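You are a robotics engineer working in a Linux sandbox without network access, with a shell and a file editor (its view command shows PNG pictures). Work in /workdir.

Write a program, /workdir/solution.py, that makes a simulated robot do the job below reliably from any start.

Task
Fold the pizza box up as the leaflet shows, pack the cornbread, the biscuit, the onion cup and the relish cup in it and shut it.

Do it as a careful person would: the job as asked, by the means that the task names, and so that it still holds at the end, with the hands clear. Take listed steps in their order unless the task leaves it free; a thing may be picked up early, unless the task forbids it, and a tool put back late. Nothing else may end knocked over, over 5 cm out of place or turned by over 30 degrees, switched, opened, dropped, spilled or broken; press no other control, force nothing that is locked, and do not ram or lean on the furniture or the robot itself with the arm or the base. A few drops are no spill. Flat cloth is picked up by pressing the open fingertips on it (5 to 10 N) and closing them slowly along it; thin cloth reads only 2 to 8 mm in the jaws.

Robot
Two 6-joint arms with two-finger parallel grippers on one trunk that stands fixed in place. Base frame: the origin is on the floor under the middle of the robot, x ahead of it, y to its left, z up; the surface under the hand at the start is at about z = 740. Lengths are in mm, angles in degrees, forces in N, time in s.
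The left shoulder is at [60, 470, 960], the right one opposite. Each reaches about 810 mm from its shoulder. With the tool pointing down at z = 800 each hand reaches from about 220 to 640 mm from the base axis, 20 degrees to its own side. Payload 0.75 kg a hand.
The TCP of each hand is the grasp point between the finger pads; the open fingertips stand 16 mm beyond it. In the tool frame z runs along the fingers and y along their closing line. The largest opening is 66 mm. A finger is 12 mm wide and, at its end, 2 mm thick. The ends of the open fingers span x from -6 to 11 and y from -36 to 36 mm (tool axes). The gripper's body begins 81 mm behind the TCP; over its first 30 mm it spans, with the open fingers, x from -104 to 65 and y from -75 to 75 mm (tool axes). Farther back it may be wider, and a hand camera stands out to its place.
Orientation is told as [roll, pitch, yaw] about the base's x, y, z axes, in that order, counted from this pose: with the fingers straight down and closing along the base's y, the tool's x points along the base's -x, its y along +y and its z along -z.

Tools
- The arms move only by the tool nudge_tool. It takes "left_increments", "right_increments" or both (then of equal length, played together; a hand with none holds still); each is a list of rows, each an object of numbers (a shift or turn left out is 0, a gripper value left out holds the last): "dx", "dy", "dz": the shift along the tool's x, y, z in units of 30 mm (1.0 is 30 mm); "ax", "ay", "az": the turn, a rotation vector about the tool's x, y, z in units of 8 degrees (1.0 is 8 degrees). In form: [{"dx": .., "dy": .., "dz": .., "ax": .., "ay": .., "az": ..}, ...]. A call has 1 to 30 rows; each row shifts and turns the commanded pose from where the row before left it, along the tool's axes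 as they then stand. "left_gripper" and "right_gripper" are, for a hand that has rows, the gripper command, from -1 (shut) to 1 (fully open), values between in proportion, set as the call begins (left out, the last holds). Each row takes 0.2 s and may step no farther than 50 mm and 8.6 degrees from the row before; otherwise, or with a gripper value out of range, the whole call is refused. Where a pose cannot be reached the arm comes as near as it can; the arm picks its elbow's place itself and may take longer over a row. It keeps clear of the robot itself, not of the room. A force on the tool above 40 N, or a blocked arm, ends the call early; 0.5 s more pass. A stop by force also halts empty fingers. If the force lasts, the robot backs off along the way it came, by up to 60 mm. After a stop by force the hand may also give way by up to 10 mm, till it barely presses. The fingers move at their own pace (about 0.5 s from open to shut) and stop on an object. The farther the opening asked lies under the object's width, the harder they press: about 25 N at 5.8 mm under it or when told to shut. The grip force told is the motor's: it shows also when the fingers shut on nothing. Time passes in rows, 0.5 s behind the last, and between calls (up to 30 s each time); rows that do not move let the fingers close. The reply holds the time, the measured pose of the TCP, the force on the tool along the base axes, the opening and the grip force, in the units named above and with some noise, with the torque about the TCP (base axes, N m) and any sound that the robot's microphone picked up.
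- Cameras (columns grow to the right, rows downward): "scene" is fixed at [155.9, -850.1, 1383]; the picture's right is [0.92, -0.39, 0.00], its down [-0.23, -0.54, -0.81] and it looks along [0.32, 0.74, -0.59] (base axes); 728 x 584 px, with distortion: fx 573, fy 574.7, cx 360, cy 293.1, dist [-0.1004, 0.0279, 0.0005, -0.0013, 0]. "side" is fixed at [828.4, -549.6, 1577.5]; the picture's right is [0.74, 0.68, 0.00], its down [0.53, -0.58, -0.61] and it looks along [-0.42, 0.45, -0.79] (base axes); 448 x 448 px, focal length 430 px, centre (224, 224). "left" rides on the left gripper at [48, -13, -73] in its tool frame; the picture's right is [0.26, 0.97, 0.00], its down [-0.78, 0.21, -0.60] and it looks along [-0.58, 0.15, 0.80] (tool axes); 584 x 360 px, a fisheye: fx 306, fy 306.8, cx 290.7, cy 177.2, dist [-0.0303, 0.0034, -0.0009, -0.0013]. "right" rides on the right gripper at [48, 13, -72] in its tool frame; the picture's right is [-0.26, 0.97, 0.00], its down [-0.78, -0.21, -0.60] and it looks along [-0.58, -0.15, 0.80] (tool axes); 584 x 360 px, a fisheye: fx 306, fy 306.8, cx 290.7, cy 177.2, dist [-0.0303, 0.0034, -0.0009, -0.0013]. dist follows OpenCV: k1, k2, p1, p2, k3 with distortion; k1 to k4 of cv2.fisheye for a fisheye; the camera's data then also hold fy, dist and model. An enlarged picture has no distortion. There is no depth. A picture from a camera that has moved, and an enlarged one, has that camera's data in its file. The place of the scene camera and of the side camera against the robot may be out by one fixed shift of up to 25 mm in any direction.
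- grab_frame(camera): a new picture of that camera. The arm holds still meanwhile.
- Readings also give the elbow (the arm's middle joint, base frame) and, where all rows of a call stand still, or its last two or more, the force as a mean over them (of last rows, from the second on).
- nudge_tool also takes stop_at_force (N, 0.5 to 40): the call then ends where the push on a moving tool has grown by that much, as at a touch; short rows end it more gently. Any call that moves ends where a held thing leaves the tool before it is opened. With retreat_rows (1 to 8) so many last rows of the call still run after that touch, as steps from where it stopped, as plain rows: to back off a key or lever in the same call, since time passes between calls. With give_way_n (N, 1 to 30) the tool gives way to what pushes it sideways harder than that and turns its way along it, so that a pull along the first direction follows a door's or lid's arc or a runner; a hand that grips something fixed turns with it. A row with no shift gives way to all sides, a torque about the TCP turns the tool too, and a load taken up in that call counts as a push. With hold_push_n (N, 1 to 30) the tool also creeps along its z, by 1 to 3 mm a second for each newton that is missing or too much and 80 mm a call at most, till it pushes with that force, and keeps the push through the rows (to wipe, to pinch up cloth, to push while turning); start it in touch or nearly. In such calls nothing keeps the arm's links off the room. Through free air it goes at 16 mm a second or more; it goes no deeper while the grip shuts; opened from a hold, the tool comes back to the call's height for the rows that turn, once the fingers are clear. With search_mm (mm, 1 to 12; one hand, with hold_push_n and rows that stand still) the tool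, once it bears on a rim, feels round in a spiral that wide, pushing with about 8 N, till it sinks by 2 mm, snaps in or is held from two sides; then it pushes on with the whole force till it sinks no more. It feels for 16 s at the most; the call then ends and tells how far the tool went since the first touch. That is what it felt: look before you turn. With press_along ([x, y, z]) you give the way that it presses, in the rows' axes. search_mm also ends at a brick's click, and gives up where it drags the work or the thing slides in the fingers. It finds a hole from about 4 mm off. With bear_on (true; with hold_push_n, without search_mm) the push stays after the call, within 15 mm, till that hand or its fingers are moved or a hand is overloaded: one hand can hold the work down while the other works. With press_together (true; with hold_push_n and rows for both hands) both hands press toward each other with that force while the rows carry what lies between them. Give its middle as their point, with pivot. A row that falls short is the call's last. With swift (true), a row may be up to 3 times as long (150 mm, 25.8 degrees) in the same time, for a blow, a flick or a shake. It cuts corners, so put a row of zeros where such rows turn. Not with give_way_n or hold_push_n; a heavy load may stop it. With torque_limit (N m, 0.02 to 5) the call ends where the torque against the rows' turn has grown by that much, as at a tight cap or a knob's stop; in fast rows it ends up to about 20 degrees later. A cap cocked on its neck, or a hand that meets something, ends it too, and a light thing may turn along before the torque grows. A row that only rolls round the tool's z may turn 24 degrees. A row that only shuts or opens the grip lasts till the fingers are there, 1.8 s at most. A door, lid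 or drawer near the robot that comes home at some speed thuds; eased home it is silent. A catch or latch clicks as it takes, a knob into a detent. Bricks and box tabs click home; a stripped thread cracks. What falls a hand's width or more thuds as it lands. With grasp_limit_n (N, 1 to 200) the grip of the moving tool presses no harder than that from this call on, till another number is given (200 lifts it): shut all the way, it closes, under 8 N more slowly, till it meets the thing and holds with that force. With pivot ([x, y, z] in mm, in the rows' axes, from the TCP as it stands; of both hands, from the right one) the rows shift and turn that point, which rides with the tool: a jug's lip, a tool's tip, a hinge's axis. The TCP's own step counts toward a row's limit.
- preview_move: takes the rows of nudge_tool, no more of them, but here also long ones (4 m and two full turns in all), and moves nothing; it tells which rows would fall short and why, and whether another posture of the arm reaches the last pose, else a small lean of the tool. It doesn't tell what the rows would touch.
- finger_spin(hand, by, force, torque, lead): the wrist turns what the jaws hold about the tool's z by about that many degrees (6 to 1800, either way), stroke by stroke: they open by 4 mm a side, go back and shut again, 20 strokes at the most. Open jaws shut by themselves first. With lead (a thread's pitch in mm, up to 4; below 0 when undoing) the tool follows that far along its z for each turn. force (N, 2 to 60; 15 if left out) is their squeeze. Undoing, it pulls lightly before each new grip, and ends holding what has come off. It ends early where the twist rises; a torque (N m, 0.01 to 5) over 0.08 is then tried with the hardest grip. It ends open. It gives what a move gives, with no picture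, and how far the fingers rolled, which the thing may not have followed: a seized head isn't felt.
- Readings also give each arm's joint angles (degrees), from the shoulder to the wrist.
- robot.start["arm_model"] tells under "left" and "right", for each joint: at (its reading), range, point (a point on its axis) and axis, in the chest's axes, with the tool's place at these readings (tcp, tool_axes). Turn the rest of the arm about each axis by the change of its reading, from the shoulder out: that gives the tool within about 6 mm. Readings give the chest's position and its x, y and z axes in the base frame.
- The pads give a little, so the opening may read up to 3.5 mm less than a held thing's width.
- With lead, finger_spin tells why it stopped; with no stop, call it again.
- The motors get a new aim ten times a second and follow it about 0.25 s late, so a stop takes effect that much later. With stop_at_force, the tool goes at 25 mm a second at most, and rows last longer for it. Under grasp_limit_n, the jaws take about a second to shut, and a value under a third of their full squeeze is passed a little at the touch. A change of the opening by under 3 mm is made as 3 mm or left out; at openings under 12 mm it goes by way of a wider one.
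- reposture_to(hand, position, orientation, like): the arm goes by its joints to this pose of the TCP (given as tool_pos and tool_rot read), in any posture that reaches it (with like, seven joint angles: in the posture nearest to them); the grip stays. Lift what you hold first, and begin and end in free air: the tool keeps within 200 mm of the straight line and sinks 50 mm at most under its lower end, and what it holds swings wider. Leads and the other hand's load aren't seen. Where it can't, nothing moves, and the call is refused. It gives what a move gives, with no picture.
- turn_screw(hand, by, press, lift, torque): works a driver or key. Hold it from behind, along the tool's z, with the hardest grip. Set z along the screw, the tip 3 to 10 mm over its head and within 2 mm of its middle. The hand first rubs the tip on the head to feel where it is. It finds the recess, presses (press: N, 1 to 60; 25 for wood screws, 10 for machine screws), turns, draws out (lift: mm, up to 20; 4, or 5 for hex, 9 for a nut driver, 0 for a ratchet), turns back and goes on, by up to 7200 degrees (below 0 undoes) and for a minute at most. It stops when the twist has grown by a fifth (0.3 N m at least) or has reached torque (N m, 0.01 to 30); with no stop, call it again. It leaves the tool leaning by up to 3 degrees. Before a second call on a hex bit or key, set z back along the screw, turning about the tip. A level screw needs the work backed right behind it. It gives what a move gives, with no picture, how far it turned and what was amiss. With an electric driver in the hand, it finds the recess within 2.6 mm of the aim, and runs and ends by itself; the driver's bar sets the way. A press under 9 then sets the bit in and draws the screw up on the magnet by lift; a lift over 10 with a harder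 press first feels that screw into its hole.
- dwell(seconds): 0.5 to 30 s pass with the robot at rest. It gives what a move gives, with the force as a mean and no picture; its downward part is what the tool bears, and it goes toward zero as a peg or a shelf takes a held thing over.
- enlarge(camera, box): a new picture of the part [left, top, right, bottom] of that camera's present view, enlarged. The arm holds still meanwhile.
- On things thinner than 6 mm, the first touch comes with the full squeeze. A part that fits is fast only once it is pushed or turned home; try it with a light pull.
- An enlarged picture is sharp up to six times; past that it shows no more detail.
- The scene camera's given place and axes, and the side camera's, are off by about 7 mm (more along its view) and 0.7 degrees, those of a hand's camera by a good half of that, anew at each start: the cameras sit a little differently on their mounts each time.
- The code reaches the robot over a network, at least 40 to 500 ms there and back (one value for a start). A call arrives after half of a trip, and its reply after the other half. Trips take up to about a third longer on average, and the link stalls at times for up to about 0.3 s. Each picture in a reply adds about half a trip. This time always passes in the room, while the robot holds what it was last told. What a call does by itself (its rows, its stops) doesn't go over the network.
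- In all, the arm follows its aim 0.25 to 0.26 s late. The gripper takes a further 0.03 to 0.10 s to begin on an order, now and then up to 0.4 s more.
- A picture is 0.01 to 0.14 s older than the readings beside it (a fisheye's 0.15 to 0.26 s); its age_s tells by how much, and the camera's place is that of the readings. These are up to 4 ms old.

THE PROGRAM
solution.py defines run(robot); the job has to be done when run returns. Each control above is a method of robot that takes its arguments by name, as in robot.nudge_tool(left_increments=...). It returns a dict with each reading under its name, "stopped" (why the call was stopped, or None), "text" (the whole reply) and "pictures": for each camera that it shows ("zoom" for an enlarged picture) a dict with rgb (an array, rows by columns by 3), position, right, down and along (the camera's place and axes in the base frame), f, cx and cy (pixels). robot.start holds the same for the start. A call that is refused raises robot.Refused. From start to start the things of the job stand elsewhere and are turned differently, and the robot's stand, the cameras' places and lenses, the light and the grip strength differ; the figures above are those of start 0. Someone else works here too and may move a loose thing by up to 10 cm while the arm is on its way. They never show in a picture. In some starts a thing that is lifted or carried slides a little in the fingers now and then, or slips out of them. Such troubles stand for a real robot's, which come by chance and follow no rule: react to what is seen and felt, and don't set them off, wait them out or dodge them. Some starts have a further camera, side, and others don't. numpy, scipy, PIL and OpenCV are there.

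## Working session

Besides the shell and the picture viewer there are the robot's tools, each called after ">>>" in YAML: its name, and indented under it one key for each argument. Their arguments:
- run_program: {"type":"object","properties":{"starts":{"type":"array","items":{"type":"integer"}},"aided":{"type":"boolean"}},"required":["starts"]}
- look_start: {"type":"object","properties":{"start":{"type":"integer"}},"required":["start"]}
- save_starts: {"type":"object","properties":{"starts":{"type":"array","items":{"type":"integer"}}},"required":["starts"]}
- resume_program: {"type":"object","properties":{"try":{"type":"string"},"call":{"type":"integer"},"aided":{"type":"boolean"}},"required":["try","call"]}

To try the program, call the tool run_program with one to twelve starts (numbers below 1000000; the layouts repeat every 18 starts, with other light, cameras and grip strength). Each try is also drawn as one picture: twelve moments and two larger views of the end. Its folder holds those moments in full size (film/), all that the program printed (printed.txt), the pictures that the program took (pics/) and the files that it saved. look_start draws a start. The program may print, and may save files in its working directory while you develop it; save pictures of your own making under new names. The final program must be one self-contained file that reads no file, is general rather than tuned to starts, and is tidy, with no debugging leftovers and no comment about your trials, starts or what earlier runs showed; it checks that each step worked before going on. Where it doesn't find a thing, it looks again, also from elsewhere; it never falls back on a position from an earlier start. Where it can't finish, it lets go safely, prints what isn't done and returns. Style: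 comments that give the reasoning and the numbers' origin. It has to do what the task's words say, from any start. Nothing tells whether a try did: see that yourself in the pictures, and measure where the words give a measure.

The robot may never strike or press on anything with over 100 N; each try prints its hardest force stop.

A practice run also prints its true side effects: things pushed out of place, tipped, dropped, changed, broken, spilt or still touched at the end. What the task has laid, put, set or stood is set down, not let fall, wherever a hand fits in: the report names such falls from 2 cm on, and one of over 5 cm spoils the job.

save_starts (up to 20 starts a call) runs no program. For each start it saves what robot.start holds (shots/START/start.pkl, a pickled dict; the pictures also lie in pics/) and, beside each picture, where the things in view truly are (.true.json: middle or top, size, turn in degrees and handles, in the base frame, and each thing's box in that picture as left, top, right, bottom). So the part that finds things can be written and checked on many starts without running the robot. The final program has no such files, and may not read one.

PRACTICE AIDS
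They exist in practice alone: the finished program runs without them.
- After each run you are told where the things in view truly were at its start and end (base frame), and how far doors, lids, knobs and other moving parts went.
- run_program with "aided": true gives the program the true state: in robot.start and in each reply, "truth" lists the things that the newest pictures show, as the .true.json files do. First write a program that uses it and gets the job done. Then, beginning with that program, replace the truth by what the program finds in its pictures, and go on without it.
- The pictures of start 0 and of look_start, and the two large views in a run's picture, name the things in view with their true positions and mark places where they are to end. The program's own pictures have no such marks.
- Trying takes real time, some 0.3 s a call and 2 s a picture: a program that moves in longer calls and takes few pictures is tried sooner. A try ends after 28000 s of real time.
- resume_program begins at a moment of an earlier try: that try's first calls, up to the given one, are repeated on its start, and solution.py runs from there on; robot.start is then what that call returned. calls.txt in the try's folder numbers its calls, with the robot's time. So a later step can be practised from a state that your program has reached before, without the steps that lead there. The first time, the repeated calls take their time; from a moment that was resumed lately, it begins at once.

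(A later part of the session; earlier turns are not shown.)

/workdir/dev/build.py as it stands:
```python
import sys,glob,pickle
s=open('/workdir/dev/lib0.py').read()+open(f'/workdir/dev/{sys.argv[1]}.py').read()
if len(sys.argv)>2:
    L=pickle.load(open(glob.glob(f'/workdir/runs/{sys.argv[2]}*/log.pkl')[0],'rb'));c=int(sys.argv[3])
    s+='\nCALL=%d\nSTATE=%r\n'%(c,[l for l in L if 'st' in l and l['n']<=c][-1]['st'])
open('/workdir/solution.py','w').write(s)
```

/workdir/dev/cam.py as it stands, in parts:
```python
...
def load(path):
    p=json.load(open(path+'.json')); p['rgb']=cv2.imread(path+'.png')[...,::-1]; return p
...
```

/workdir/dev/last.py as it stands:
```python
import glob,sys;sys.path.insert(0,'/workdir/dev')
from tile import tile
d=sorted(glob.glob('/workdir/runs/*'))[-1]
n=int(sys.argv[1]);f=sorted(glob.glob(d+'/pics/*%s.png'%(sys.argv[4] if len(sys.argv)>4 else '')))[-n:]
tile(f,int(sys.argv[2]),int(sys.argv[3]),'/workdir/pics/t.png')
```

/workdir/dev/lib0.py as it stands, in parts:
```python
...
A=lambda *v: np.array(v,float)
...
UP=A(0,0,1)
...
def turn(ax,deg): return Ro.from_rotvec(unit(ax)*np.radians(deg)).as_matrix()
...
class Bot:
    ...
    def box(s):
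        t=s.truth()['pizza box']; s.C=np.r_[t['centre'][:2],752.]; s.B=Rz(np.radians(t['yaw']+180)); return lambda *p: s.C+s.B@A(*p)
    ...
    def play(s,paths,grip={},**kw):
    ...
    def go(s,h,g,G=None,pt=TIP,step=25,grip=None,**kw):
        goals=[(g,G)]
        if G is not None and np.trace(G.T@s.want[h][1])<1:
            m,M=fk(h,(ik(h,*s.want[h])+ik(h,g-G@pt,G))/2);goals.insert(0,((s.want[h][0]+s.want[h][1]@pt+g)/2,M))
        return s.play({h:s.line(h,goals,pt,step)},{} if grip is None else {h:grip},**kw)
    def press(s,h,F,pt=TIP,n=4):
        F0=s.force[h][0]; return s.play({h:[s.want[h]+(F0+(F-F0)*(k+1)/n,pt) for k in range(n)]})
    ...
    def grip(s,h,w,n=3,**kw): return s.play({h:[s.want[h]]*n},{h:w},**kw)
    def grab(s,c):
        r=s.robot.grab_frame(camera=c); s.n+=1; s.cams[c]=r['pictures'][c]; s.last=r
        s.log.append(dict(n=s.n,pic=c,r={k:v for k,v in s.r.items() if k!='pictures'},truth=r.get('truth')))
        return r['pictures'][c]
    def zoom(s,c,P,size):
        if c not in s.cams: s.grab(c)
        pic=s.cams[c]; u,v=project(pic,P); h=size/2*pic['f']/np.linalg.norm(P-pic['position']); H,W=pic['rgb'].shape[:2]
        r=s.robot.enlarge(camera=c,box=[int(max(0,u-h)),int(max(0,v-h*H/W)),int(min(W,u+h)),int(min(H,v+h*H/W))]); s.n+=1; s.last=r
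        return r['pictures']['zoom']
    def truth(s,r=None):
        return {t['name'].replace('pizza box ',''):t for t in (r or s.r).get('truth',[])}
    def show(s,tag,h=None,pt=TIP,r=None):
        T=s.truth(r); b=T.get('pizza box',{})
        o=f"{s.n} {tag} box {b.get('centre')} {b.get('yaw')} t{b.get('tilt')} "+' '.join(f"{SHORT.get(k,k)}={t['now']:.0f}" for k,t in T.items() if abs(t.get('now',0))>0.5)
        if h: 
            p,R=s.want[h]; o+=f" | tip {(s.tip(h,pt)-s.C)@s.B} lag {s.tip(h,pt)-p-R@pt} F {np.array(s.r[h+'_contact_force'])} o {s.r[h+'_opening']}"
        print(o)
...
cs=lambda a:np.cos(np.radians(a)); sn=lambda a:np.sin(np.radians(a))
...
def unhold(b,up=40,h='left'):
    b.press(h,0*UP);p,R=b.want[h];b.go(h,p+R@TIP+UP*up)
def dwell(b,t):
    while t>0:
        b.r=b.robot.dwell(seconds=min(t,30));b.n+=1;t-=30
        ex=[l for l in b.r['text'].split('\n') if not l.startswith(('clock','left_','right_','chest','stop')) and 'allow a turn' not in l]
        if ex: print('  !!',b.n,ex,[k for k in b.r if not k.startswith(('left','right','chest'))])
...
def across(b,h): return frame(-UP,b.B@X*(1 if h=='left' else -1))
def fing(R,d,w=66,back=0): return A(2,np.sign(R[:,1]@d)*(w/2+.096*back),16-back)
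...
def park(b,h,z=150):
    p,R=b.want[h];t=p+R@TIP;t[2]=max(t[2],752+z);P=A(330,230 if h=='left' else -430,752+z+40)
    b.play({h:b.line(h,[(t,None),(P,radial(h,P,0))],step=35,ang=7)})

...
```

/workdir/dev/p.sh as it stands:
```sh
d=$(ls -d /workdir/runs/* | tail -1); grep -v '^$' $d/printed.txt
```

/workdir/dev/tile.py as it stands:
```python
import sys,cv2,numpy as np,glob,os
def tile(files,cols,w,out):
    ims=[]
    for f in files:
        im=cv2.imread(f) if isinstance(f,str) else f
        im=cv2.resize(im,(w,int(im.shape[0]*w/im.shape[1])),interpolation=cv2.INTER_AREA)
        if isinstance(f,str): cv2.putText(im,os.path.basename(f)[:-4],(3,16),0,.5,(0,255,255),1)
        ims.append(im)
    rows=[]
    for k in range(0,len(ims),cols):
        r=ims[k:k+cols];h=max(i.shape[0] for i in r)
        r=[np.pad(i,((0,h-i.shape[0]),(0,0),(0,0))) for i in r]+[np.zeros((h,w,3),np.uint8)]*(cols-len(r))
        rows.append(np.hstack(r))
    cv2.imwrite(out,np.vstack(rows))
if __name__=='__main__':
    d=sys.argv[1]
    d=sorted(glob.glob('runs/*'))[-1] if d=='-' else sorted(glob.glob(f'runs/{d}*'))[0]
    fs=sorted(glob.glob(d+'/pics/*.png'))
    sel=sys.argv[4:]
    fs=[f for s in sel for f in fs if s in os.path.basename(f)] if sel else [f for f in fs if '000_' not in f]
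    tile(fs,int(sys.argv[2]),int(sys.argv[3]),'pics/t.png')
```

>>> resume_program:
  try: "041_start0"
  call: 172
  aided: true

```text
start 0: the program ran to its end; ended at 553 s after 25 calls; force stops 0; side effects: none; picture: runs/043_start0/film.png
truly, at the start (base frame, mm): pizza box middle [452.0, -150.0, 753.0], turned -179.0 degrees; cornbread middle [334.0, 158.0, 770.0], turned -68.0 degrees; pizza box inside top [452.0, -151.0, 755.0], turned -179.0 degrees; biscuit middle [406.0, 170.0, 769.0], turned 103.0 degrees; onion cup middle [490.0, 164.0, 766.0], turned 91.0 degrees; relish cup middle [569.0, 165.0, 766.0], turned 91.0 degrees; sheet pan middle [435.0, 220.0, 757.0], turned 126.0 degrees; pizza box right side middle [334.0, -151.0, 753.0], turned to 0.0 degrees (shut 90.0, open 0.0); pizza box right front ear middle [333.0, -29.0, 753.0], turned to -0.0 degrees (shut 90.0, open 0.0); black packing board middle [453.0, -171.0, 746.0], turned -89.0 degrees; pizza box front wall middle [451.0, -26.0, 753.0], turned to -0.0 degrees (shut 90.0, open 0.0); pizza box right back ear middle [336.0, -274.0, 753.0], turned to 0.0 degrees (shut 90.0, open 0.0); pizza box inner wall middle [450.0, 33.0, 753.0], turned to 0.0 degrees (shut 90.0, open 0.0); pizza box wall top middle [451.0, 3.0, 753.0], turned to -0.0 degrees (shut 90.0, open 0.0); pizza box back wall middle [454.0, -273.0, 753.0], turned to -0.0 degrees (shut 90.0, open 0.0); pizza box left side middle [570.0, -148.0, 753.0], turned to 0.0 degrees (shut 90.0, open 0.0)
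truly, at the end (base frame, mm): pizza box middle [383.0, -122.0, 753.0], turned 179.0 degrees; cornbread middle [334.0, 159.0, 770.0], turned -68.0 degrees; pizza box inside top [383.0, -123.0, 755.0], turned 179.0 degrees; biscuit middle [406.0, 170.0, 769.0], turned 103.0 degrees; onion cup middle [490.0, 164.0, 766.0], turned 91.0 degrees; relish cup middle [569.0, 165.0, 766.0], turned 91.0 degrees; pizza box lid flap middle [378.0, -476.0, 757.0], turned to 0.0 degrees (shut 90.0, open 0.0); pizza box lid middle [380.0, -363.0, 756.0], turned to -1.4 degrees (shut 90.0, open 0.0); pizza box right lid wing middle [272.0, -365.0, 756.0], turned to 0.0 degrees (shut 90.0, open 0.0); sheet pan middle [435.0, 220.0, 757.0], turned 126.0 degrees; pizza box left lid wing middle [488.0, -368.0, 756.0], turned to 1.3 degrees (shut 90.0, open 0.0); pizza box right back ear middle [316.0, -216.0, 784.0], turned to 85.0 degrees (shut 90.0, open 0.0); pizza box wall top middle [385.0, 7.0, 799.0], turned to 49.7 degrees (shut 90.0, open 0.0); pizza box back wall middle [382.0, -245.0, 754.0], turned to 1.8 degrees (shut 90.0, open 0.0); pizza box inner wall middle [385.0, -18.0, 810.0], turned to 60.9 degrees (shut 90.0, open 0.0); pizza box left back ear middle [448.0, -219.0, 784.0], turned to 84.1 degrees (shut 90.0, open 0.0)
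truly, parts that move: pizza box right side turns from 90 (shut) to 0 (open) degrees: 0 at the start, 0 to 88.3 on the way, 81.8 at the end; pizza box right front ear turns from 90 (shut) to 0 (open) degrees: -0 at the start, -0 to 89.6 on the way, 84.4 at the end; pizza box front wall turns from 90 (shut) to 0 (open) degrees: -0 at the start, -0 to 89.9 on the way, 51.6 at the end; pizza box right back ear turns from 90 (shut) to 0 (open) degrees: 0 at the start, 0 to 85 on the way, 85 at the end; pizza box inner wall turns from 90 (shut) to 0 (open) degrees: 0 at the start, 0 to 109 on the way, 60.9 at the end; pizza box wall top turns from 90 (shut) to 0 (open) degrees: -0 at the start, -0 to 75.6 on the way, 49.7 at the end; pizza box back wall turns from 90 (shut) to 0 (open) degrees: -0 at the start, -0 to 1.8 on the way, 1.8 at the end; pizza box left side turns from 90 (shut) to 0 (open) degrees: 0 at the start, 0 to 88.4 on the way, 81.9 at the end
```

```bash
cd /workdir && sh dev/p.sh; python3 dev/last.py 9 3 500 zoom
```

```text
182 z box [383.0, -122.0, 753.0] 179.0 t0 lid=-1 fwg=1 nbe=85 wt=50 bw=2 iw=61 fbe=84
[49.7, 60.9]
[49.7, 60.9]
[49.7, 60.9]
[49.7, 60.9]
[49.7, 60.9]
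```

View /workdir/pics/t.png

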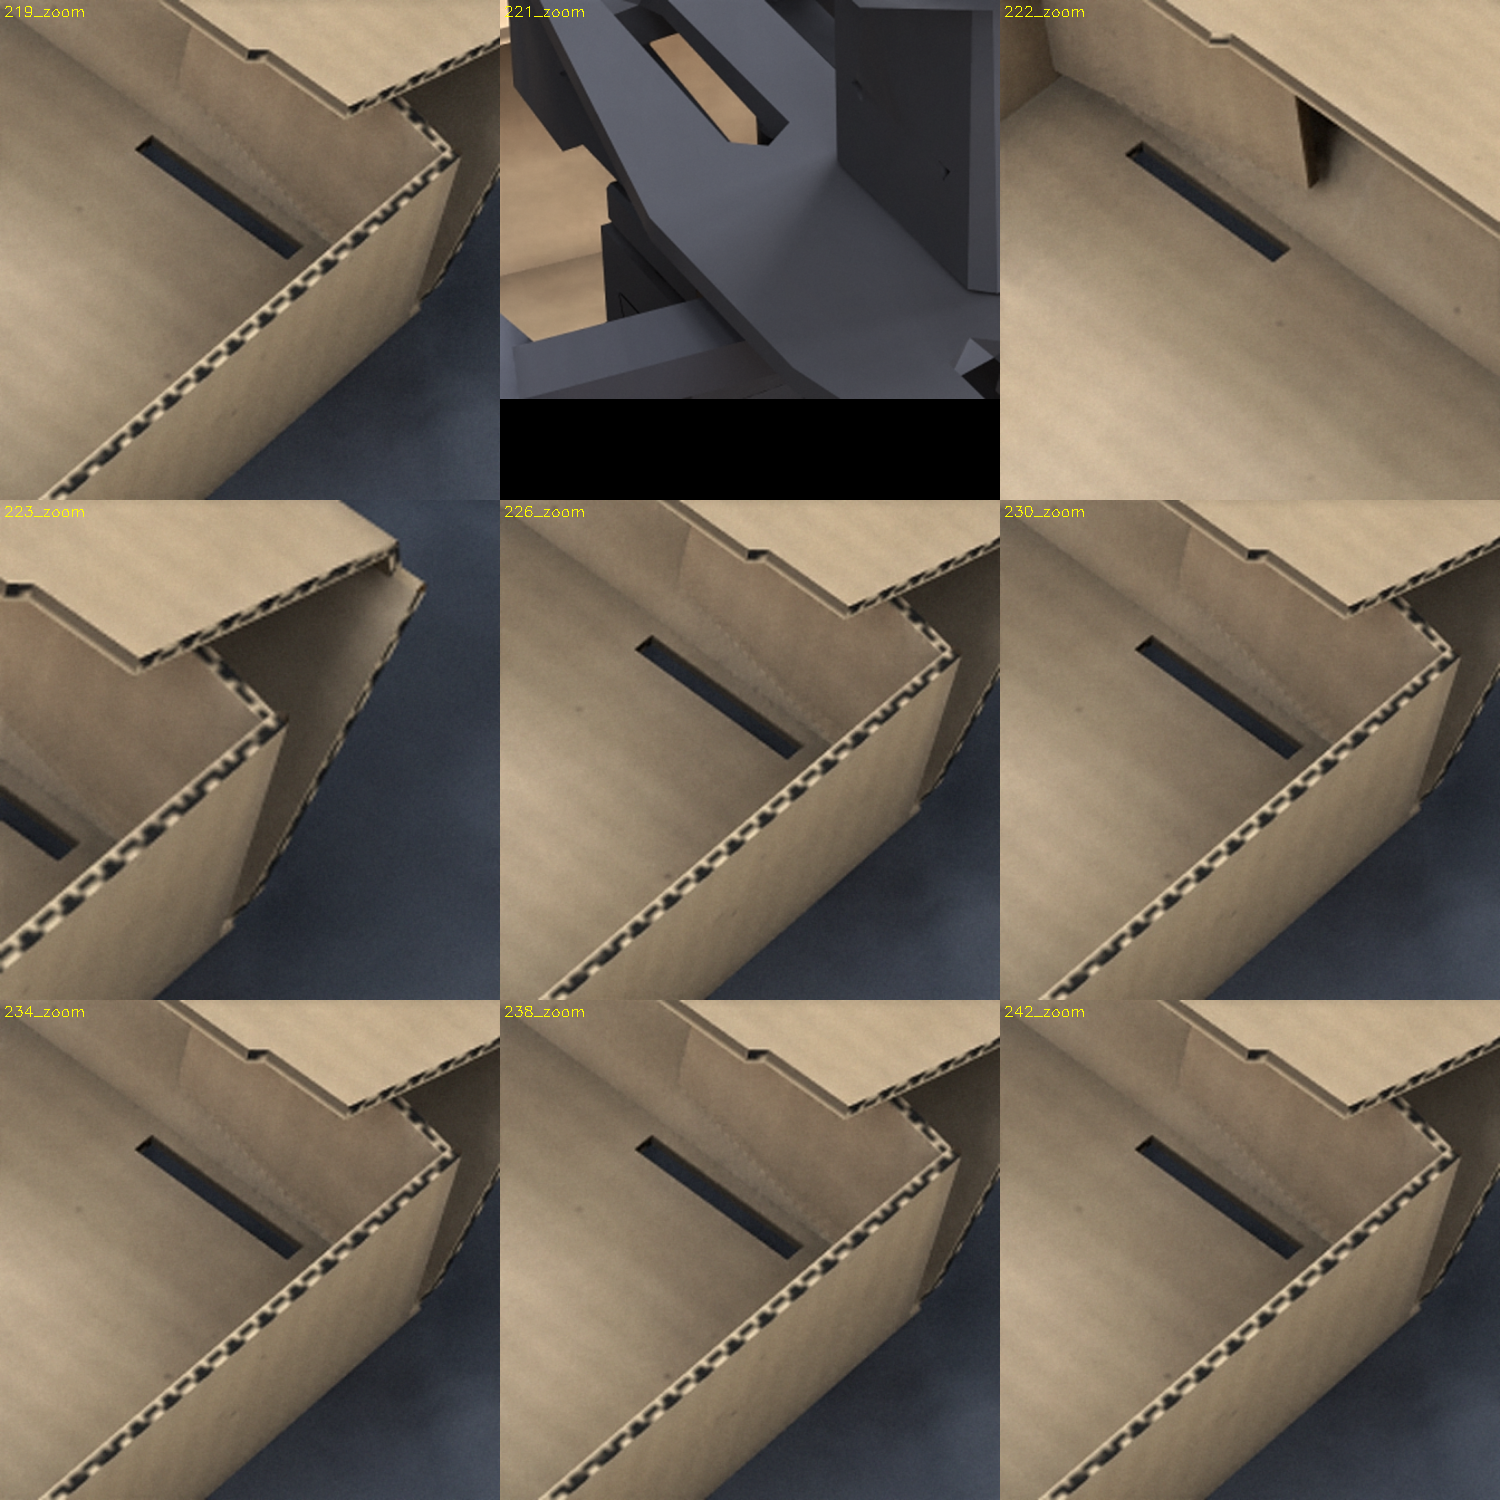

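```bash
cd /workdir && cat >> dev/lib0.py <<'E'
def ang(b,tag='',names=('front wall','wall top','inner wall'),cam='side'):
    T=b.truth()
    if not all(k in T for k in names): b.grab(cam);T={**T,**b.truth(b.last)}
    v=[T[k]['now'] if k in T else np.nan for k in names];o=''
    if names[0]=='front wall':
        a,k,t=np.cumsum(np.nan_to_num(v,nan=89.8));o='tab y %.2f z %.2f'%(96.5+53.1*cs(a)+6.6*cs(k)+53.9*cs(t),1.5+53.1*sn(a)+6.6*sn(k)+53.9*sn(t))
    print(b.n,tag,b.r['clock'],v,o,b.r['left_opening'],b.r['left_contact_force'])
E
cat > dev/e10.py <<'E'
def main(b):
    W=b.box();L='left'
    b.zoom('side',W(50,90,4),70);ang(b)
    park(b,L);ang(b,'parked');b.zoom('side',W(85,93,50),60)
    for k in range(3): dwell(b,6);ang(b)
    b.zoom('side',W(50,90,4),70)
    unhold(b,90,'right');ang(b,'unheld');b.zoom('side',W(-50,90,4),70)
    for k in range(6): dwell(b,3);ang(b)
E
python3 dev/build.py e10 041 172
```

```text
(no output)
```

>>> resume_program:
  try: "041_start0"
  call: 172
  aided: true

```text
start 0: the program ran to its end; ended at 436 s after 24 calls; force stops 0; side effects: none; picture: runs/044_start0/film.png
truly, at the start (base frame, mm): pizza box middle [452.0, -150.0, 753.0], turned -179.0 degrees; cornbread middle [334.0, 158.0, 770.0], turned -68.0 degrees; pizza box inside top [452.0, -151.0, 755.0], turned -179.0 degrees; biscuit middle [406.0, 170.0, 769.0], turned 103.0 degrees; onion cup middle [490.0, 164.0, 766.0], turned 91.0 degrees; relish cup middle [569.0, 165.0, 766.0], turned 91.0 degrees; sheet pan middle [435.0, 220.0, 757.0], turned 126.0 degrees; pizza box right side middle [334.0, -151.0, 753.0], turned to 0.0 degrees (shut 90.0, open 0.0); pizza box right front ear middle [333.0, -29.0, 753.0], turned to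 -0.0 degrees (shut 90.0, open 0.0); black packing board middle [453.0, -171.0, 746.0], turned -89.0 degrees; pizza box front wall middle [451.0, -26.0, 753.0], turned to -0.0 degrees (shut 90.0, open 0.0); pizza box right back ear middle [336.0, -274.0, 753.0], turned to 0.0 degrees (shut 90.0, open 0.0); pizza box inner wall middle [450.0, 33.0, 753.0], turned to 0.0 degrees (shut 90.0, open 0.0); pizza box wall top middle [451.0, 3.0, 753.0], turned to -0.0 degrees (shut 90.0, open 0.0); pizza box back wall middle [454.0, -273.0, 753.0], turned to -0.0 degrees (shut 90.0, open 0.0); pizza box left side middle [570.0, -148.0, 753.0], turned to 0.0 degrees (shut 90.0, open 0.0)
truly, at the end (base frame, mm): pizza box middle [383.0, -122.0, 753.0], turned 179.0 degrees; cornbread middle [334.0, 159.0, 770.0], turned -68.0 degrees; pizza box inside top [383.0, -123.0, 755.0], turned 179.0 degrees; biscuit middle [406.0, 170.0, 769.0], turned 103.0 degrees; onion cup middle [490.0, 164.0, 766.0], turned 91.0 degrees; relish cup middle [569.0, 165.0, 766.0], turned 91.0 degrees; pizza box left back ear middle [448.0, -218.0, 784.0], turned to 84.5 degrees (shut 90.0, open 0.0); pizza box right back ear middle [316.0, -216.0, 784.0], turned to 85.0 degrees (shut 90.0, open 0.0); pizza box left side middle [479.0, -123.0, 780.0], turned to 81.9 degrees (shut 90.0, open 0.0); black packing board middle [452.0, -171.0, 746.0], turned -89.0 degrees; pizza box back wall middle [382.0, -245.0, 754.0], turned to 1.8 degrees (shut 90.0, open 0.0); pizza box right side middle [288.0, -120.0, 780.0], turned to 81.8 degrees (shut 90.0, open 0.0); pizza box inner wall middle [385.0, -18.0, 810.0], turned to 60.9 degrees (shut 90.0, open 0.0); pizza box left front ear middle [451.0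, -26.0, 784.0], turned to 84.0 degrees (shut 90.0, open 0.0); pizza box right front ear middle [318.0, -25.0, 784.0], turned to 84.3 degrees (shut 90.0, open 0.0); pizza box front wall middle [385.0, -8.0, 774.0], turned to 51.6 degrees (shut 90.0, open 0.0)
truly, parts that move: pizza box right side turns from 90 (shut) to 0 (open) degrees: 0 at the start, 0 to 88.3 on the way, 81.8 at the end; pizza box right front ear turns from 90 (shut) to 0 (open) degrees: -0 at the start, -0 to 89.6 on the way, 84.3 at the end; pizza box front wall turns from 90 (shut) to 0 (open) degrees: -0 at the start, -0 to 89.9 on the way, 51.6 at the end; pizza box right back ear turns from 90 (shut) to 0 (open) degrees: 0 at the start, 0 to 85 on the way, 85 at the end; pizza box inner wall turns from 90 (shut) to 0 (open) degrees: 0 at the start, 0 to 109 on the way, 60.9 at the end; pizza box wall top turns from 90 (shut) to 0 (open) degrees: -0 at the start, -0 to 75.6 on the way, 69.7 at the end; pizza box back wall turns from 90 (shut) to 0 (open) degrees: -0 at the start, -0 to 1.8 on the way, 1.8 at the end; pizza box left side turns from 90 (shut) to 0 (open) degrees: 0 at the start, 0 to 88.4 on the way, 81.9 at the end
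```

```bash
cd /workdir && sh dev/p.sh; python3 dev/last.py 4 2 600 zoom
```

```text
174  385.5 [89.8, 69.6, 108.7] tab y 88.72 z 3.05 50.0 [4.0, -11.8, -3.0]
175 parked 388.8 [89.8, 69.6, 108.7] tab y 88.72 z 3.05 50.0 [6.1, -5.9, -0.8]
177  395.7 [89.8, 69.6, 108.5] tab y 88.53 z 3.06 50.0 [3.5, -4.5, -1.1]
178  402.3 [89.8, 69.6, 108.2] tab y 88.25 z 3.07 50.0 [3.7, -4.1, -0.6]
179  409.0 [89.8, 69.6, 108.0] tab y 88.06 z 3.08 50.0 [2.8, -3.1, -1.0]
183 unheld 412.2 [51.6, nan, 60.9] tab y 74.46 z 26.78 50.0 [2.0, -3.0, -1.0]
186  416.3 [51.6, nan, 60.9] tab y 74.46 z 26.78 50.0 [2.0, -2.5, -1.7]
188  420.2 [51.6, nan, 60.9] tab y 74.46 z 26.78 50.0 [2.4, -1.6, -0.5]
190  424.1 [51.6, nan, 60.9] tab y 74.46 z 26.78 50.0 [1.0, -1.8, -1.0]
192  428.1 [51.6, nan, 60.9] tab y 74.46 z 26.78 50.0 [0.7, -1.7, -1.4]
194  432.0 [51.6, nan, 60.9] tab y 74.46 z 26.78 50.0 [1.6, -1.7, 0.0]
196  435.9 [51.6, nan, 60.9] tab y 74.46 z 26.78 50.0 [1.2, -1.3, -1.5]
```

View /workdir/pics/t.png

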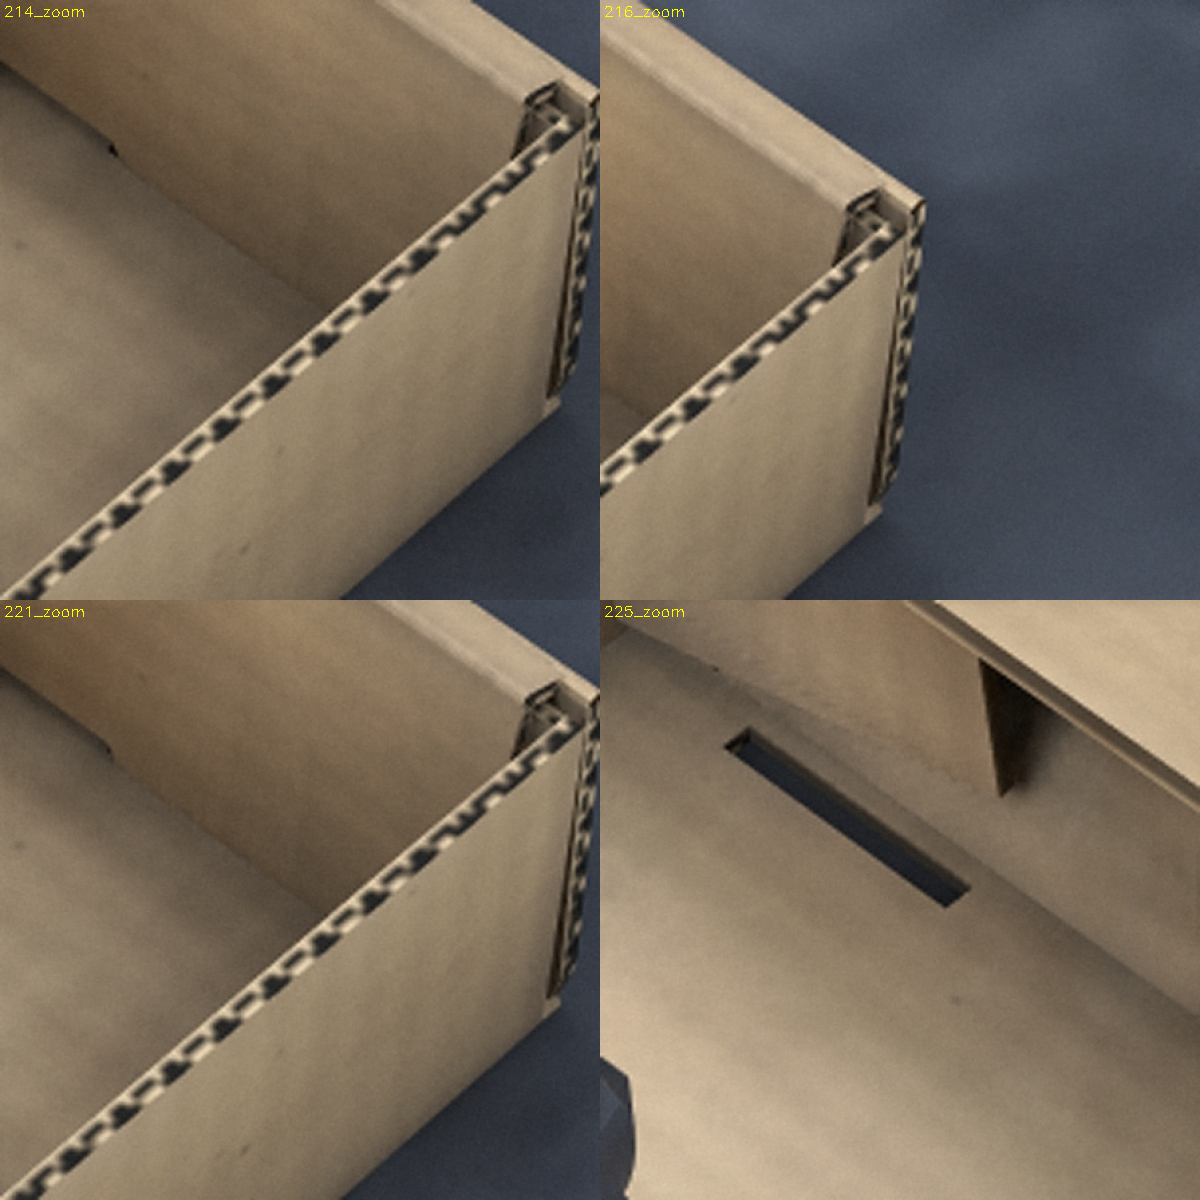

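```bash
cd /workdir
python3 - <<'E'
import pickle,numpy as np
cs=lambda a:np.cos(np.radians(a)); sn=lambda a:np.sin(np.radians(a))
for r in('041','038'):
  for x in pickle.load(open(f'runs/{r}_start0/log.pkl','rb')):
    if x['n']>163 and x['n']<182:
        T={t['name'].replace('pizza box ',''):t for t in x['r']['truth']}
        v=[T[k]['now'] for k in('front wall','wall top','inner wall')];a,k,t=np.cumsum(v)
        print(r,x['n'],v,T['right front ear']['now'],'tab y %.2f z %.2f'%(96.5+53.1*cs(a)+6.6*cs(k)+53.9*cs(t),1.5+53.1*sn(a)+6.6*sn(k)+53.9*sn(t)),x['r']['left_opening'],x['r']['left_grasp_force'])
E
cat > dev/e10.py <<'E'
def main(b):
    W=b.box();L='left'
    for k in range(6): dwell(b,2+2*k);ang(b)
    b.zoom('side',W(50,90,4),70)
    f=fing(b.want[L][1],-Y,9)
    for F in ((0,8,-8),(0,14,-12),(0,0,-14),(0,-8,-8)):
        b.press(L,A(*F),f);dwell(b,6);ang(b,str(F))
    b.press(L,A(0,3,-6),f)
    for w in (14,0,14,0): b.grip(L,w);dwell(b,3);ang(b,'w%d'%w)
    b.zoom('side',W(50,90,4),70)
E
python3 dev/build.py e10 041 168
```

```text
041 165 [88.6, 87.5, 70.8] 89.5 tab y 70.07 z 5.45 47.7 0.0
041 166 [88.6, 87.7, 71.5] 89.5 tab y 70.85 z 5.11 35.5 0.3
041 167 [88.8, 88.0, 74.8] 89.5 tab y 74.01 z 3.81 22.9 3.6
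041 168 [89.1, 75.6, 94.7] 89.5 tab y 81.05 z 3.35 16.1 15.9
041 170 [89.9, 71.1, 109.0] 89.6 tab y 90.35 z 2.85 8.4 21.3
041 171 [89.8, 69.6, 108.8] 89.6 tab y 88.81 z 3.05 50.0 0.2
041 172 [89.8, 69.6, 108.7] 89.6 tab y 88.72 z 3.05 50.0 0.0
038 164 [90.5, 23.3, 134.3] 90.0 tab y 73.27 z 10.63 23.3 6.2
038 165 [90.5, 34.8, 130.7] 90.0 tab y 79.18 z 7.69 17.1 18.9
038 167 [90.5, 58.2, 121.1] 90.0 tab y 90.21 z 4.13 8.4 18.3
038 168 [90.5, 58.6, 120.8] 90.0 tab y 90.28 z 4.09 8.2 17.3
038 169 [90.5, 58.8, 120.6] 90.0 tab y 90.27 z 4.07 8.2 18.0
038 170 [90.5, 58.9, 120.5] 90.0 tab y 90.26 z 4.06 8.2 18.0
038 171 [90.5, 59.1, 120.4] 90.0 tab y 90.34 z 4.04 8.2 17.7
038 172 [90.5, 59.1, 120.3] 90.0 tab y 90.25 z 4.04 8.2 18.2
038 174 [90.5, 59.3, 120.1] 90.0 tab y 90.24 z 4.02 8.2 18.1
038 176 [90.5, 59.5, 120.0] 90.0 tab y 90.32 z 4.00 8.2 17.5
038 178 [90.5, 59.6, 119.9] 90.0 tab y 90.32 z 3.99 8.2 18.0
038 180 [90.5, 58.1, 119.9] 90.0 tab y 88.99 z 4.16 10.0 1.9
```

>>> resume_program:
  try: "041_start0"
  call: 168
  aided: true

```text
start 0: the program ran to its end; ended at 478 s after 26 calls; force stops 0; side effects: pz box is still touched; pz box front is still touched; pz box inner is still touched; picture: runs/045_start0/film.png
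truly, at the start (base frame, mm): pizza box middle [452.0, -150.0, 753.0], turned -179.0 degrees; cornbread middle [334.0, 158.0, 770.0], turned -68.0 degrees; pizza box inside top [452.0, -151.0, 755.0], turned -179.0 degrees; biscuit middle [406.0, 170.0, 769.0], turned 103.0 degrees; onion cup middle [490.0, 164.0, 766.0], turned 91.0 degrees; relish cup middle [569.0, 165.0, 766.0], turned 91.0 degrees; sheet pan middle [435.0, 220.0, 757.0], turned 126.0 degrees; pizza box right side middle [334.0, -151.0, 753.0], turned to 0.0 degrees (shut 90.0, open 0.0); pizza box right front ear middle [333.0, -29.0, 753.0], turned to -0.0 degrees (shut 90.0, open 0.0); black packing board middle [453.0, -171.0, 746.0], turned -89.0 degrees; pizza box front wall middle [451.0, -26.0, 753.0], turned to -0.0 degrees (shut 90.0, open 0.0); pizza box right back ear middle [336.0, -274.0, 753.0], turned to 0.0 degrees (shut 90.0, open 0.0); pizza box inner wall middle [450.0, 33.0, 753.0], turned to 0.0 degrees (shut 90.0, open 0.0); pizza box wall top middle [451.0, 3.0, 753.0], turned to -0.0 degrees (shut 90.0, open 0.0); pizza box back wall middle [454.0, -273.0, 753.0], turned to -0.0 degrees (shut 90.0, open 0.0); pizza box left side middle [570.0, -148.0, 753.0], turned to 0.0 degrees (shut 90.0, open 0.0)
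truly, at the end (base frame, mm): pizza box middle [382.0, -120.0, 753.0], turned 179.0 degrees; cornbread middle [334.0, 159.0, 770.0], turned -68.0 degrees; pizza box inside top [382.0, -122.0, 755.0], turned 179.0 degrees; biscuit middle [406.0, 170.0, 769.0], turned 103.0 degrees; onion cup middle [490.0, 164.0, 766.0], turned 91.0 degrees; relish cup middle [569.0, 165.0, 766.0], turned 91.0 degrees; pizza box right front ear middle [321.0, -26.0, 781.0], turned to 89.6 degrees (shut 90.0, open 0.0); pizza box inner wall middle [383.0, -30.0, 782.0], turned to 103.8 degrees (shut 90.0, open 0.0); pizza box front wall middle [384.0, -23.0, 780.0], turned to 89.7 degrees (shut 90.0, open 0.0); pizza box wall top middle [383.0, -27.0, 807.0], turned to 76.6 degrees (shut 90.0, open 0.0); black packing board middle [452.0, -171.0, 746.0], turned -89.0 degrees; pizza box left back ear middle [444.0, -217.0, 781.0], turned to 84.4 degrees (shut 90.0, open 0.0); pizza box back wall middle [381.0, -243.0, 754.0], turned to 1.8 degrees (shut 90.0, open 0.0); pizza box right back ear middle [318.0, -215.0, 781.0], turned to 85.0 degrees (shut 90.0, open 0.0); pizza box left side middle [475.0, -121.0, 780.0], turned to 88.6 degrees (shut 90.0, open 0.0); pizza box right side middle [290.0, -119.0, 780.0], turned to 88.6 degrees (shut 90.0, open 0.0)
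truly, parts that move: pizza box right side turns from 90 (shut) to 0 (open) degrees: 0 at the start, 0 to 88.6 on the way, 88.6 at the end; pizza box right front ear turns from 90 (shut) to 0 (open) degrees: -0 at the start, -0 to 90 on the way, 89.6 at the end; pizza box front wall turns from 90 (shut) to 0 (open) degrees: -0 at the start, -0 to 90.5 on the way, 89.7 at the end; pizza box right back ear turns from 90 (shut) to 0 (open) degrees: 0 at the start, 0 to 85 on the way, 85 at the end; pizza box inner wall turns from 90 (shut) to 0 (open) degrees: 0 at the start, 0 to 109 on the way, 103.8 at the end; pizza box wall top turns from 90 (shut) to 0 (open) degrees: -0 at the start, -0 to 76.6 on the way, 76.6 at the end; pizza box back wall turns from 90 (shut) to 0 (open) degrees: -0 at the start, -0 to 1.8 on the way, 1.8 at the end; pizza box left side turns from 90 (shut) to 0 (open) degrees: 0 at the start, 0 to 88.6 on the way, 88.6 at the end
```

```bash
cd /workdir && sh dev/p.sh
```

```text
169  378.1 [89.9, 71.1, 109.0] tab y 90.35 z 2.85 8.4 [-1.7, 4.2, 3.9]
170  382.8 [89.9, 71.1, 109.0] tab y 90.35 z 2.85 8.4 [-2.7, 4.1, 4.0]
171  389.5 [89.9, 71.1, 109.0] tab y 90.35 z 2.85 8.4 [-1.4, 2.4, 4.3]
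172  398.2 [89.9, 71.1, 109.0] tab y 90.35 z 2.85 8.4 [-0.8, 2.4, 4.6]
173  408.8 [89.9, 71.1, 109.0] tab y 90.35 z 2.85 8.4 [-0.7, 2.0, 4.9]
174  421.5 [89.9, 71.1, 109.0] tab y 90.35 z 2.85 8.4 [-0.7, 0.8, 4.3]
178 (0, 8, -8) 430.2 [89.9, 71.4, 108.8] tab y 90.44 z 2.82 8.2 [3.8, -11.4, 5.1]
180 (0, 14, -12) 438.4 [89.9, 72.8, 107.4] tab y 90.39 z 2.66 8.4 [7.0, -22.2, 7.5]
182 (0, 0, -14) 446.5 [89.8, 74.1, 106.1] tab y 90.34 z 2.53 8.4 [0.0, 1.6, 15.4]
184 (0, -8, -8) 454.7 [90.4, 74.3, 105.9] tab y 90.33 z 2.44 8.5 [-4.3, 12.6, 12.1]
187 w14 462.2 [89.7, 75.3, 103.7] tab y 89.18 z 2.42 14.4 [-1.4, 2.4, 0.8]
189 w0 467.4 [89.8, 75.8, 104.5] tab y 90.39 z 2.34 8.4 [0.4, 0.8, 1.1]
191 w14 472.4 [89.6, 75.9, 103.1] tab y 89.16 z 2.37 14.4 [-3.2, 6.5, 0.4]
193 w0 477.5 [89.7, 76.6, 103.8] tab y 90.46 z 2.26 8.4 [0.5, -2.7, 1.4]
```

```bash
cd /workdir
cat > dev/e10.py <<'E'
def main(b):
    W=b.box();L='left'
    b.press(L,0*UP);b.grip(L,50);ang(b,'open');b.go(L,W(-78,95,90));ang(b,'free')
    R=turn(b.B@X,-40)@across(b,L);f=A(2+5+.325*14,0,2)
    b.go(L,W(0,91,90),R,f,grip=66);ang(b);b.go(L,W(0,91,60),pt=f,step=3);ang(b,'on')
    for F in (8,14,19,24,28): b.press(L,-A(0,0,1)*F,f);dwell(b,4);ang(b,'F%d'%F)
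    unhold(b,40);ang(b,'off');dwell(b,10);ang(b)
    park(b,L);unhold(b,90,'right');park(b,'right');dwell(b,20);b.zoom('side',W(50,90,4),70);ang(b)
E
python3 dev/build.py e10 045 193
```

```text
(no output)
```

>>> resume_program:
  try: "045_start0"
  call: 193
  aided: true

```text
start 0: the program ran to its end; ended at 564 s after 26 calls; force stops 0; side effects: none; picture: runs/046_start0/film.png
truly, at the start (base frame, mm): pizza box middle [452.0, -150.0, 753.0], turned -179.0 degrees; cornbread middle [334.0, 158.0, 770.0], turned -68.0 degrees; pizza box inside top [452.0, -151.0, 755.0], turned -179.0 degrees; biscuit middle [406.0, 170.0, 769.0], turned 103.0 degrees; onion cup middle [490.0, 164.0, 766.0], turned 91.0 degrees; relish cup middle [569.0, 165.0, 766.0], turned 91.0 degrees; sheet pan middle [435.0, 220.0, 757.0], turned 126.0 degrees; pizza box right side middle [334.0, -151.0, 753.0], turned to 0.0 degrees (shut 90.0, open 0.0); pizza box right front ear middle [333.0, -29.0, 753.0], turned to -0.0 degrees (shut 90.0, open 0.0); black packing board middle [453.0, -171.0, 746.0], turned -89.0 degrees; pizza box front wall middle [451.0, -26.0, 753.0], turned to -0.0 degrees (shut 90.0, open 0.0); pizza box right back ear middle [336.0, -274.0, 753.0], turned to 0.0 degrees (shut 90.0, open 0.0); pizza box inner wall middle [450.0, 33.0, 753.0], turned to 0.0 degrees (shut 90.0, open 0.0); pizza box wall top middle [451.0, 3.0, 753.0], turned to -0.0 degrees (shut 90.0, open 0.0); pizza box back wall middle [454.0, -273.0, 753.0], turned to -0.0 degrees (shut 90.0, open 0.0); pizza box left side middle [570.0, -148.0, 753.0], turned to 0.0 degrees (shut 90.0, open 0.0)
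truly, at the end (base frame, mm): pizza box middle [382.0, -120.0, 753.0], turned 179.0 degrees; cornbread middle [334.0, 159.0, 770.0], turned -68.0 degrees; pizza box inside top [382.0, -121.0, 755.0], turned 179.0 degrees; biscuit middle [406.0, 170.0, 769.0], turned 103.0 degrees; onion cup middle [490.0, 164.0, 766.0], turned 91.0 degrees; relish cup middle [569.0, 165.0, 766.0], turned 91.0 degrees; pizza box lid flap middle [378.0, -474.0, 757.0], turned to 0.0 degrees (shut 90.0, open 0.0); pizza box lid middle [379.0, -361.0, 756.0], turned to -1.5 degrees (shut 90.0, open 0.0); pizza box right lid wing middle [271.0, -363.0, 756.0], turned to 0.0 degrees (shut 90.0, open 0.0); sheet pan middle [434.0, 221.0, 757.0], turned 126.0 degrees; pizza box left lid wing middle [487.0, -366.0, 756.0], turned to 1.2 degrees (shut 90.0, open 0.0); pizza box right back ear middle [319.0, -214.0, 780.0], turned to 84.9 degrees (shut 90.0, open 0.0); pizza box back wall middle [381.0, -243.0, 754.0], turned to 1.9 degrees (shut 90.0, open 0.0); pizza box left back ear middle [444.0, -216.0, 780.0], turned to 84.4 degrees (shut 90.0, open 0.0); pizza box wall top middle [384.0, -26.0, 806.0], turned to 90.9 degrees (shut 90.0, open 0.0); pizza box right front ear middle [321.0, -25.0, 780.0], turned to 89.6 degrees (shut 90.0, open 0.0)
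truly, parts that move: pizza box right side turns from 90 (shut) to 0 (open) degrees: 0 at the start, 0 to 89.3 on the way, 89.3 at the end; pizza box right front ear turns from 90 (shut) to 0 (open) degrees: -0 at the start, -0 to 90 on the way, 89.6 at the end; pizza box front wall turns from 90 (shut) to 0 (open) degrees: -0 at the start, -0 to 90.5 on the way, 89.5 at the end; pizza box right back ear turns from 90 (shut) to 0 (open) degrees: 0 at the start, 0 to 85 on the way, 84.9 at the end; pizza box inner wall turns from 90 (shut) to 0 (open) degrees: 0 at the start, 0 to 109 on the way, 88.3 at the end; pizza box wall top turns from 90 (shut) to 0 (open) degrees: -0 at the start, -0 to 91 on the way, 90.9 at the end; pizza box back wall turns from 90 (shut) to 0 (open) degrees: -0 at the start, -0 to 1.9 on the way, 1.9 at the end; pizza box left side turns from 90 (shut) to 0 (open) degrees: 0 at the start, 0 to 89.3 on the way, 89.3 at the end
```

```bash
cd /workdir && sh dev/p.sh
```

```text
195 open 480.9 [89.6, 76.6, 102.4] tab y 89.14 z 2.29 49.6 [-0.7, 0.5, -0.1]
196 free 482.4 [89.6, 76.6, 102.4] tab y 89.14 z 2.29 49.6 [4.1, -11.3, -3.3]
197  486.7 [89.6, 76.6, 102.4] tab y 89.14 z 2.29 65.6 [-0.1, -1.4, 3.6]
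198 on 489.4 [89.6, 76.6, 102.4] tab y 89.14 z 2.29 65.6 [0.1, -1.1, 3.7]
  !! 199 None ['heard: click, click'] None
200 F8 495.5 [89.5, 80.4, 98.7] tab y 89.15 z 1.87 65.5 [1.0, -3.4, 10.4]
202 F14 501.6 [89.5, 80.8, 98.3] tab y 89.14 z 1.83 65.2 [1.0, -4.7, 15.9]
204 F19 507.8 [89.4, 84.2, 95.0] tab y 89.18 z 1.45 65.0 [2.7, -8.7, 19.3]
206 F24 514.0 [89.3, 87.3, 91.9] tab y 89.15 z 1.11 64.6 [1.7, -8.5, 22.1]
208 F28 520.1 [89.3, 90.9, 88.3] tab y 89.14 z 0.69 64.5 [3.9, -10.9, 25.0]
210 off 522.7 [89.5, 90.9, 88.3] tab y 89.14 z 0.67 65.6 [-1.2, -0.5, -4.9]
211  533.4 [89.5, 90.9, 88.3] tab y 89.14 z 0.67 65.6 [1.4, -2.8, -3.9]
219  563.6 [nan, 90.9, nan] tab y 90.56 z 0.62 65.6 [2.4, -2.1, -0.5]
```

```bash
cd /workdir
cat > dev/e10.py <<'E'
def main(b):
    W=b.box();L='left';dwell(b,3);ang(b)
    p,R=b.want[L];f=lambda w:fing(R,-Y,w);P=p+R@f(9)
    b.press(L,A(0,13,-13),f(9));ang(b,'force')
    b.play({L:[(P-R@f(w),R,A(0,13,-13),f(w)) for w in (12,16,20,20)]},{L:20});ang(b,'eased');b.show('',L,f(20))
    dwell(b,3);ang(b)
    b.press(L,A(0,16,-18),f(20));dwell(b,3);ang(b,'more');b.show('',L,f(20))
    b.press(L,0*UP);b.grip(L,50);ang(b,'open')
E
python3 dev/build.py e10 041 168; tail -8 runs/046_start0/calls.txt
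```

```text
212 536.2 s nudge_tool
213 537.7 s nudge_tool
214 539.2 s nudge_tool
215 542.9 s nudge_tool
216 563.6 s dwell
217 563.8 s grab_frame
218 564.0 s enlarge
219 564.3 s grab_frame
```

>>> resume_program:
  try: "041_start0"
  call: 168
  aided: true

```text
start 0: the program ran to its end; ended at 395 s after 8 calls; force stops 0; side effects: pz box is still touched; picture: runs/047_start0/film.png
truly, at the start (base frame, mm): pizza box middle [452.0, -150.0, 753.0], turned -179.0 degrees; cornbread middle [334.0, 158.0, 770.0], turned -68.0 degrees; pizza box inside top [452.0, -151.0, 755.0], turned -179.0 degrees; biscuit middle [406.0, 170.0, 769.0], turned 103.0 degrees; onion cup middle [490.0, 164.0, 766.0], turned 91.0 degrees; relish cup middle [569.0, 165.0, 766.0], turned 91.0 degrees; sheet pan middle [435.0, 220.0, 757.0], turned 126.0 degrees; pizza box right side middle [334.0, -151.0, 753.0], turned to 0.0 degrees (shut 90.0, open 0.0); pizza box right front ear middle [333.0, -29.0, 753.0], turned to -0.0 degrees (shut 90.0, open 0.0); black packing board middle [453.0, -171.0, 746.0], turned -89.0 degrees; pizza box front wall middle [451.0, -26.0, 753.0], turned to -0.0 degrees (shut 90.0, open 0.0); pizza box right back ear middle [336.0, -274.0, 753.0], turned to 0.0 degrees (shut 90.0, open 0.0); pizza box inner wall middle [450.0, 33.0, 753.0], turned to 0.0 degrees (shut 90.0, open 0.0); pizza box wall top middle [451.0, 3.0, 753.0], turned to -0.0 degrees (shut 90.0, open 0.0); pizza box back wall middle [454.0, -273.0, 753.0], turned to -0.0 degrees (shut 90.0, open 0.0); pizza box left side middle [570.0, -148.0, 753.0], turned to 0.0 degrees (shut 90.0, open 0.0)
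truly, at the end (base frame, mm): pizza box middle [382.0, -118.0, 753.0], turned 179.0 degrees; cornbread middle [334.0, 159.0, 770.0], turned -68.0 degrees; pizza box inside top [382.0, -120.0, 755.0], turned 179.0 degrees; biscuit middle [406.0, 170.0, 769.0], turned 103.0 degrees; onion cup middle [490.0, 164.0, 766.0], turned 91.0 degrees; relish cup middle [569.0, 165.0, 766.0], turned 91.0 degrees; pizza box right front ear middle [320.0, -24.0, 781.0], turned to 89.6 degrees (shut 90.0, open 0.0); pizza box front wall middle [383.0, -22.0, 780.0], turned to 89.6 degrees (shut 90.0, open 0.0); pizza box inner wall middle [383.0, -29.0, 782.0], turned to 102.7 degrees (shut 90.0, open 0.0); pizza box wall top middle [383.0, -25.0, 807.0], turned to 76.3 degrees (shut 90.0, open 0.0); black packing board middle [452.0, -171.0, 746.0], turned -89.0 degrees; pizza box left back ear middle [444.0, -215.0, 781.0], turned to 84.5 degrees (shut 90.0, open 0.0); pizza box back wall middle [380.0, -242.0, 754.0], turned to 1.8 degrees (shut 90.0, open 0.0); pizza box right back ear middle [318.0, -213.0, 781.0], turned to 85.0 degrees (shut 90.0, open 0.0); pizza box left side middle [474.0, -119.0, 780.0], turned to 88.6 degrees (shut 90.0, open 0.0); pizza box right side middle [290.0, -117.0, 780.0], turned to 88.6 degrees (shut 90.0, open 0.0)
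truly, parts that move: pizza box right side turns from 90 (shut) to 0 (open) degrees: 0 at the start, 0 to 88.6 on the way, 88.6 at the end; pizza box right front ear turns from 90 (shut) to 0 (open) degrees: -0 at the start, -0 to 89.6 on the way, 89.6 at the end; pizza box front wall turns from 90 (shut) to 0 (open) degrees: -0 at the start, -0 to 89.9 on the way, 89.6 at the end; pizza box right back ear turns from 90 (shut) to 0 (open) degrees: 0 at the start, 0 to 85 on the way, 85 at the end; pizza box inner wall turns from 90 (shut) to 0 (open) degrees: 0 at the start, 0 to 109 on the way, 102.7 at the end; pizza box wall top turns from 90 (shut) to 0 (open) degrees: -0 at the start, -0 to 76.3 on the way, 76.3 at the end; pizza box back wall turns from 90 (shut) to 0 (open) degrees: -0 at the start, -0 to 1.8 on the way, 1.8 at the end; pizza box left side turns from 90 (shut) to 0 (open) degrees: 0 at the start, 0 to 88.6 on the way, 88.6 at the end
```

```bash
cd /workdir && sh dev/p.sh
```

```text
169  379.1 [89.9, 71.1, 109.0] tab y 90.35 z 2.85 8.4 [-1.7, 4.1, 3.8]
170 force 380.6 [89.9, 71.8, 108.4] tab y 90.42 z 2.77 8.4 [8.3, -21.0, 7.7]
171 eased 382.6 [89.8, 73.3, 106.9] tab y 90.37 z 2.62 24.2 [9.8, -27.2, 8.4]
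171  box [383.0, -120.0, 753.0] 179.0 t0 nfe=90 fw=90 iw=107 wt=73 fbe=84 bw=2 nbe=85 fs=88 ns=88 | tip [-50.7  91.5  15.2] lag [-2.6  5.1  3.1] F [  9.8 -27.2   8.4] o 24.2
172  386.3 [89.8, 73.9, 106.3] tab y 90.35 z 2.55 23.9 [7.7, -24.3, 9.7]
174 more 391.5 [89.7, 76.0, 104.2] tab y 90.29 z 2.33 24.3 [7.9, -21.6, 13.1]
174  box [382.0, -118.0, 753.0] 179.0 t0 nfe=90 fw=90 iw=104 wt=76 fbe=84 bw=2 nbe=85 fs=89 ns=89 | tip [-51.7  93.3  14.7] lag [-3.6  6.9  2.5] F [  7.9 -21.6  13.1] o 24.3
176 open 395.4 [89.6, 76.3, 102.7] tab y 89.15 z 2.32 50.5 [-1.5, 3.2, -0.2]
```

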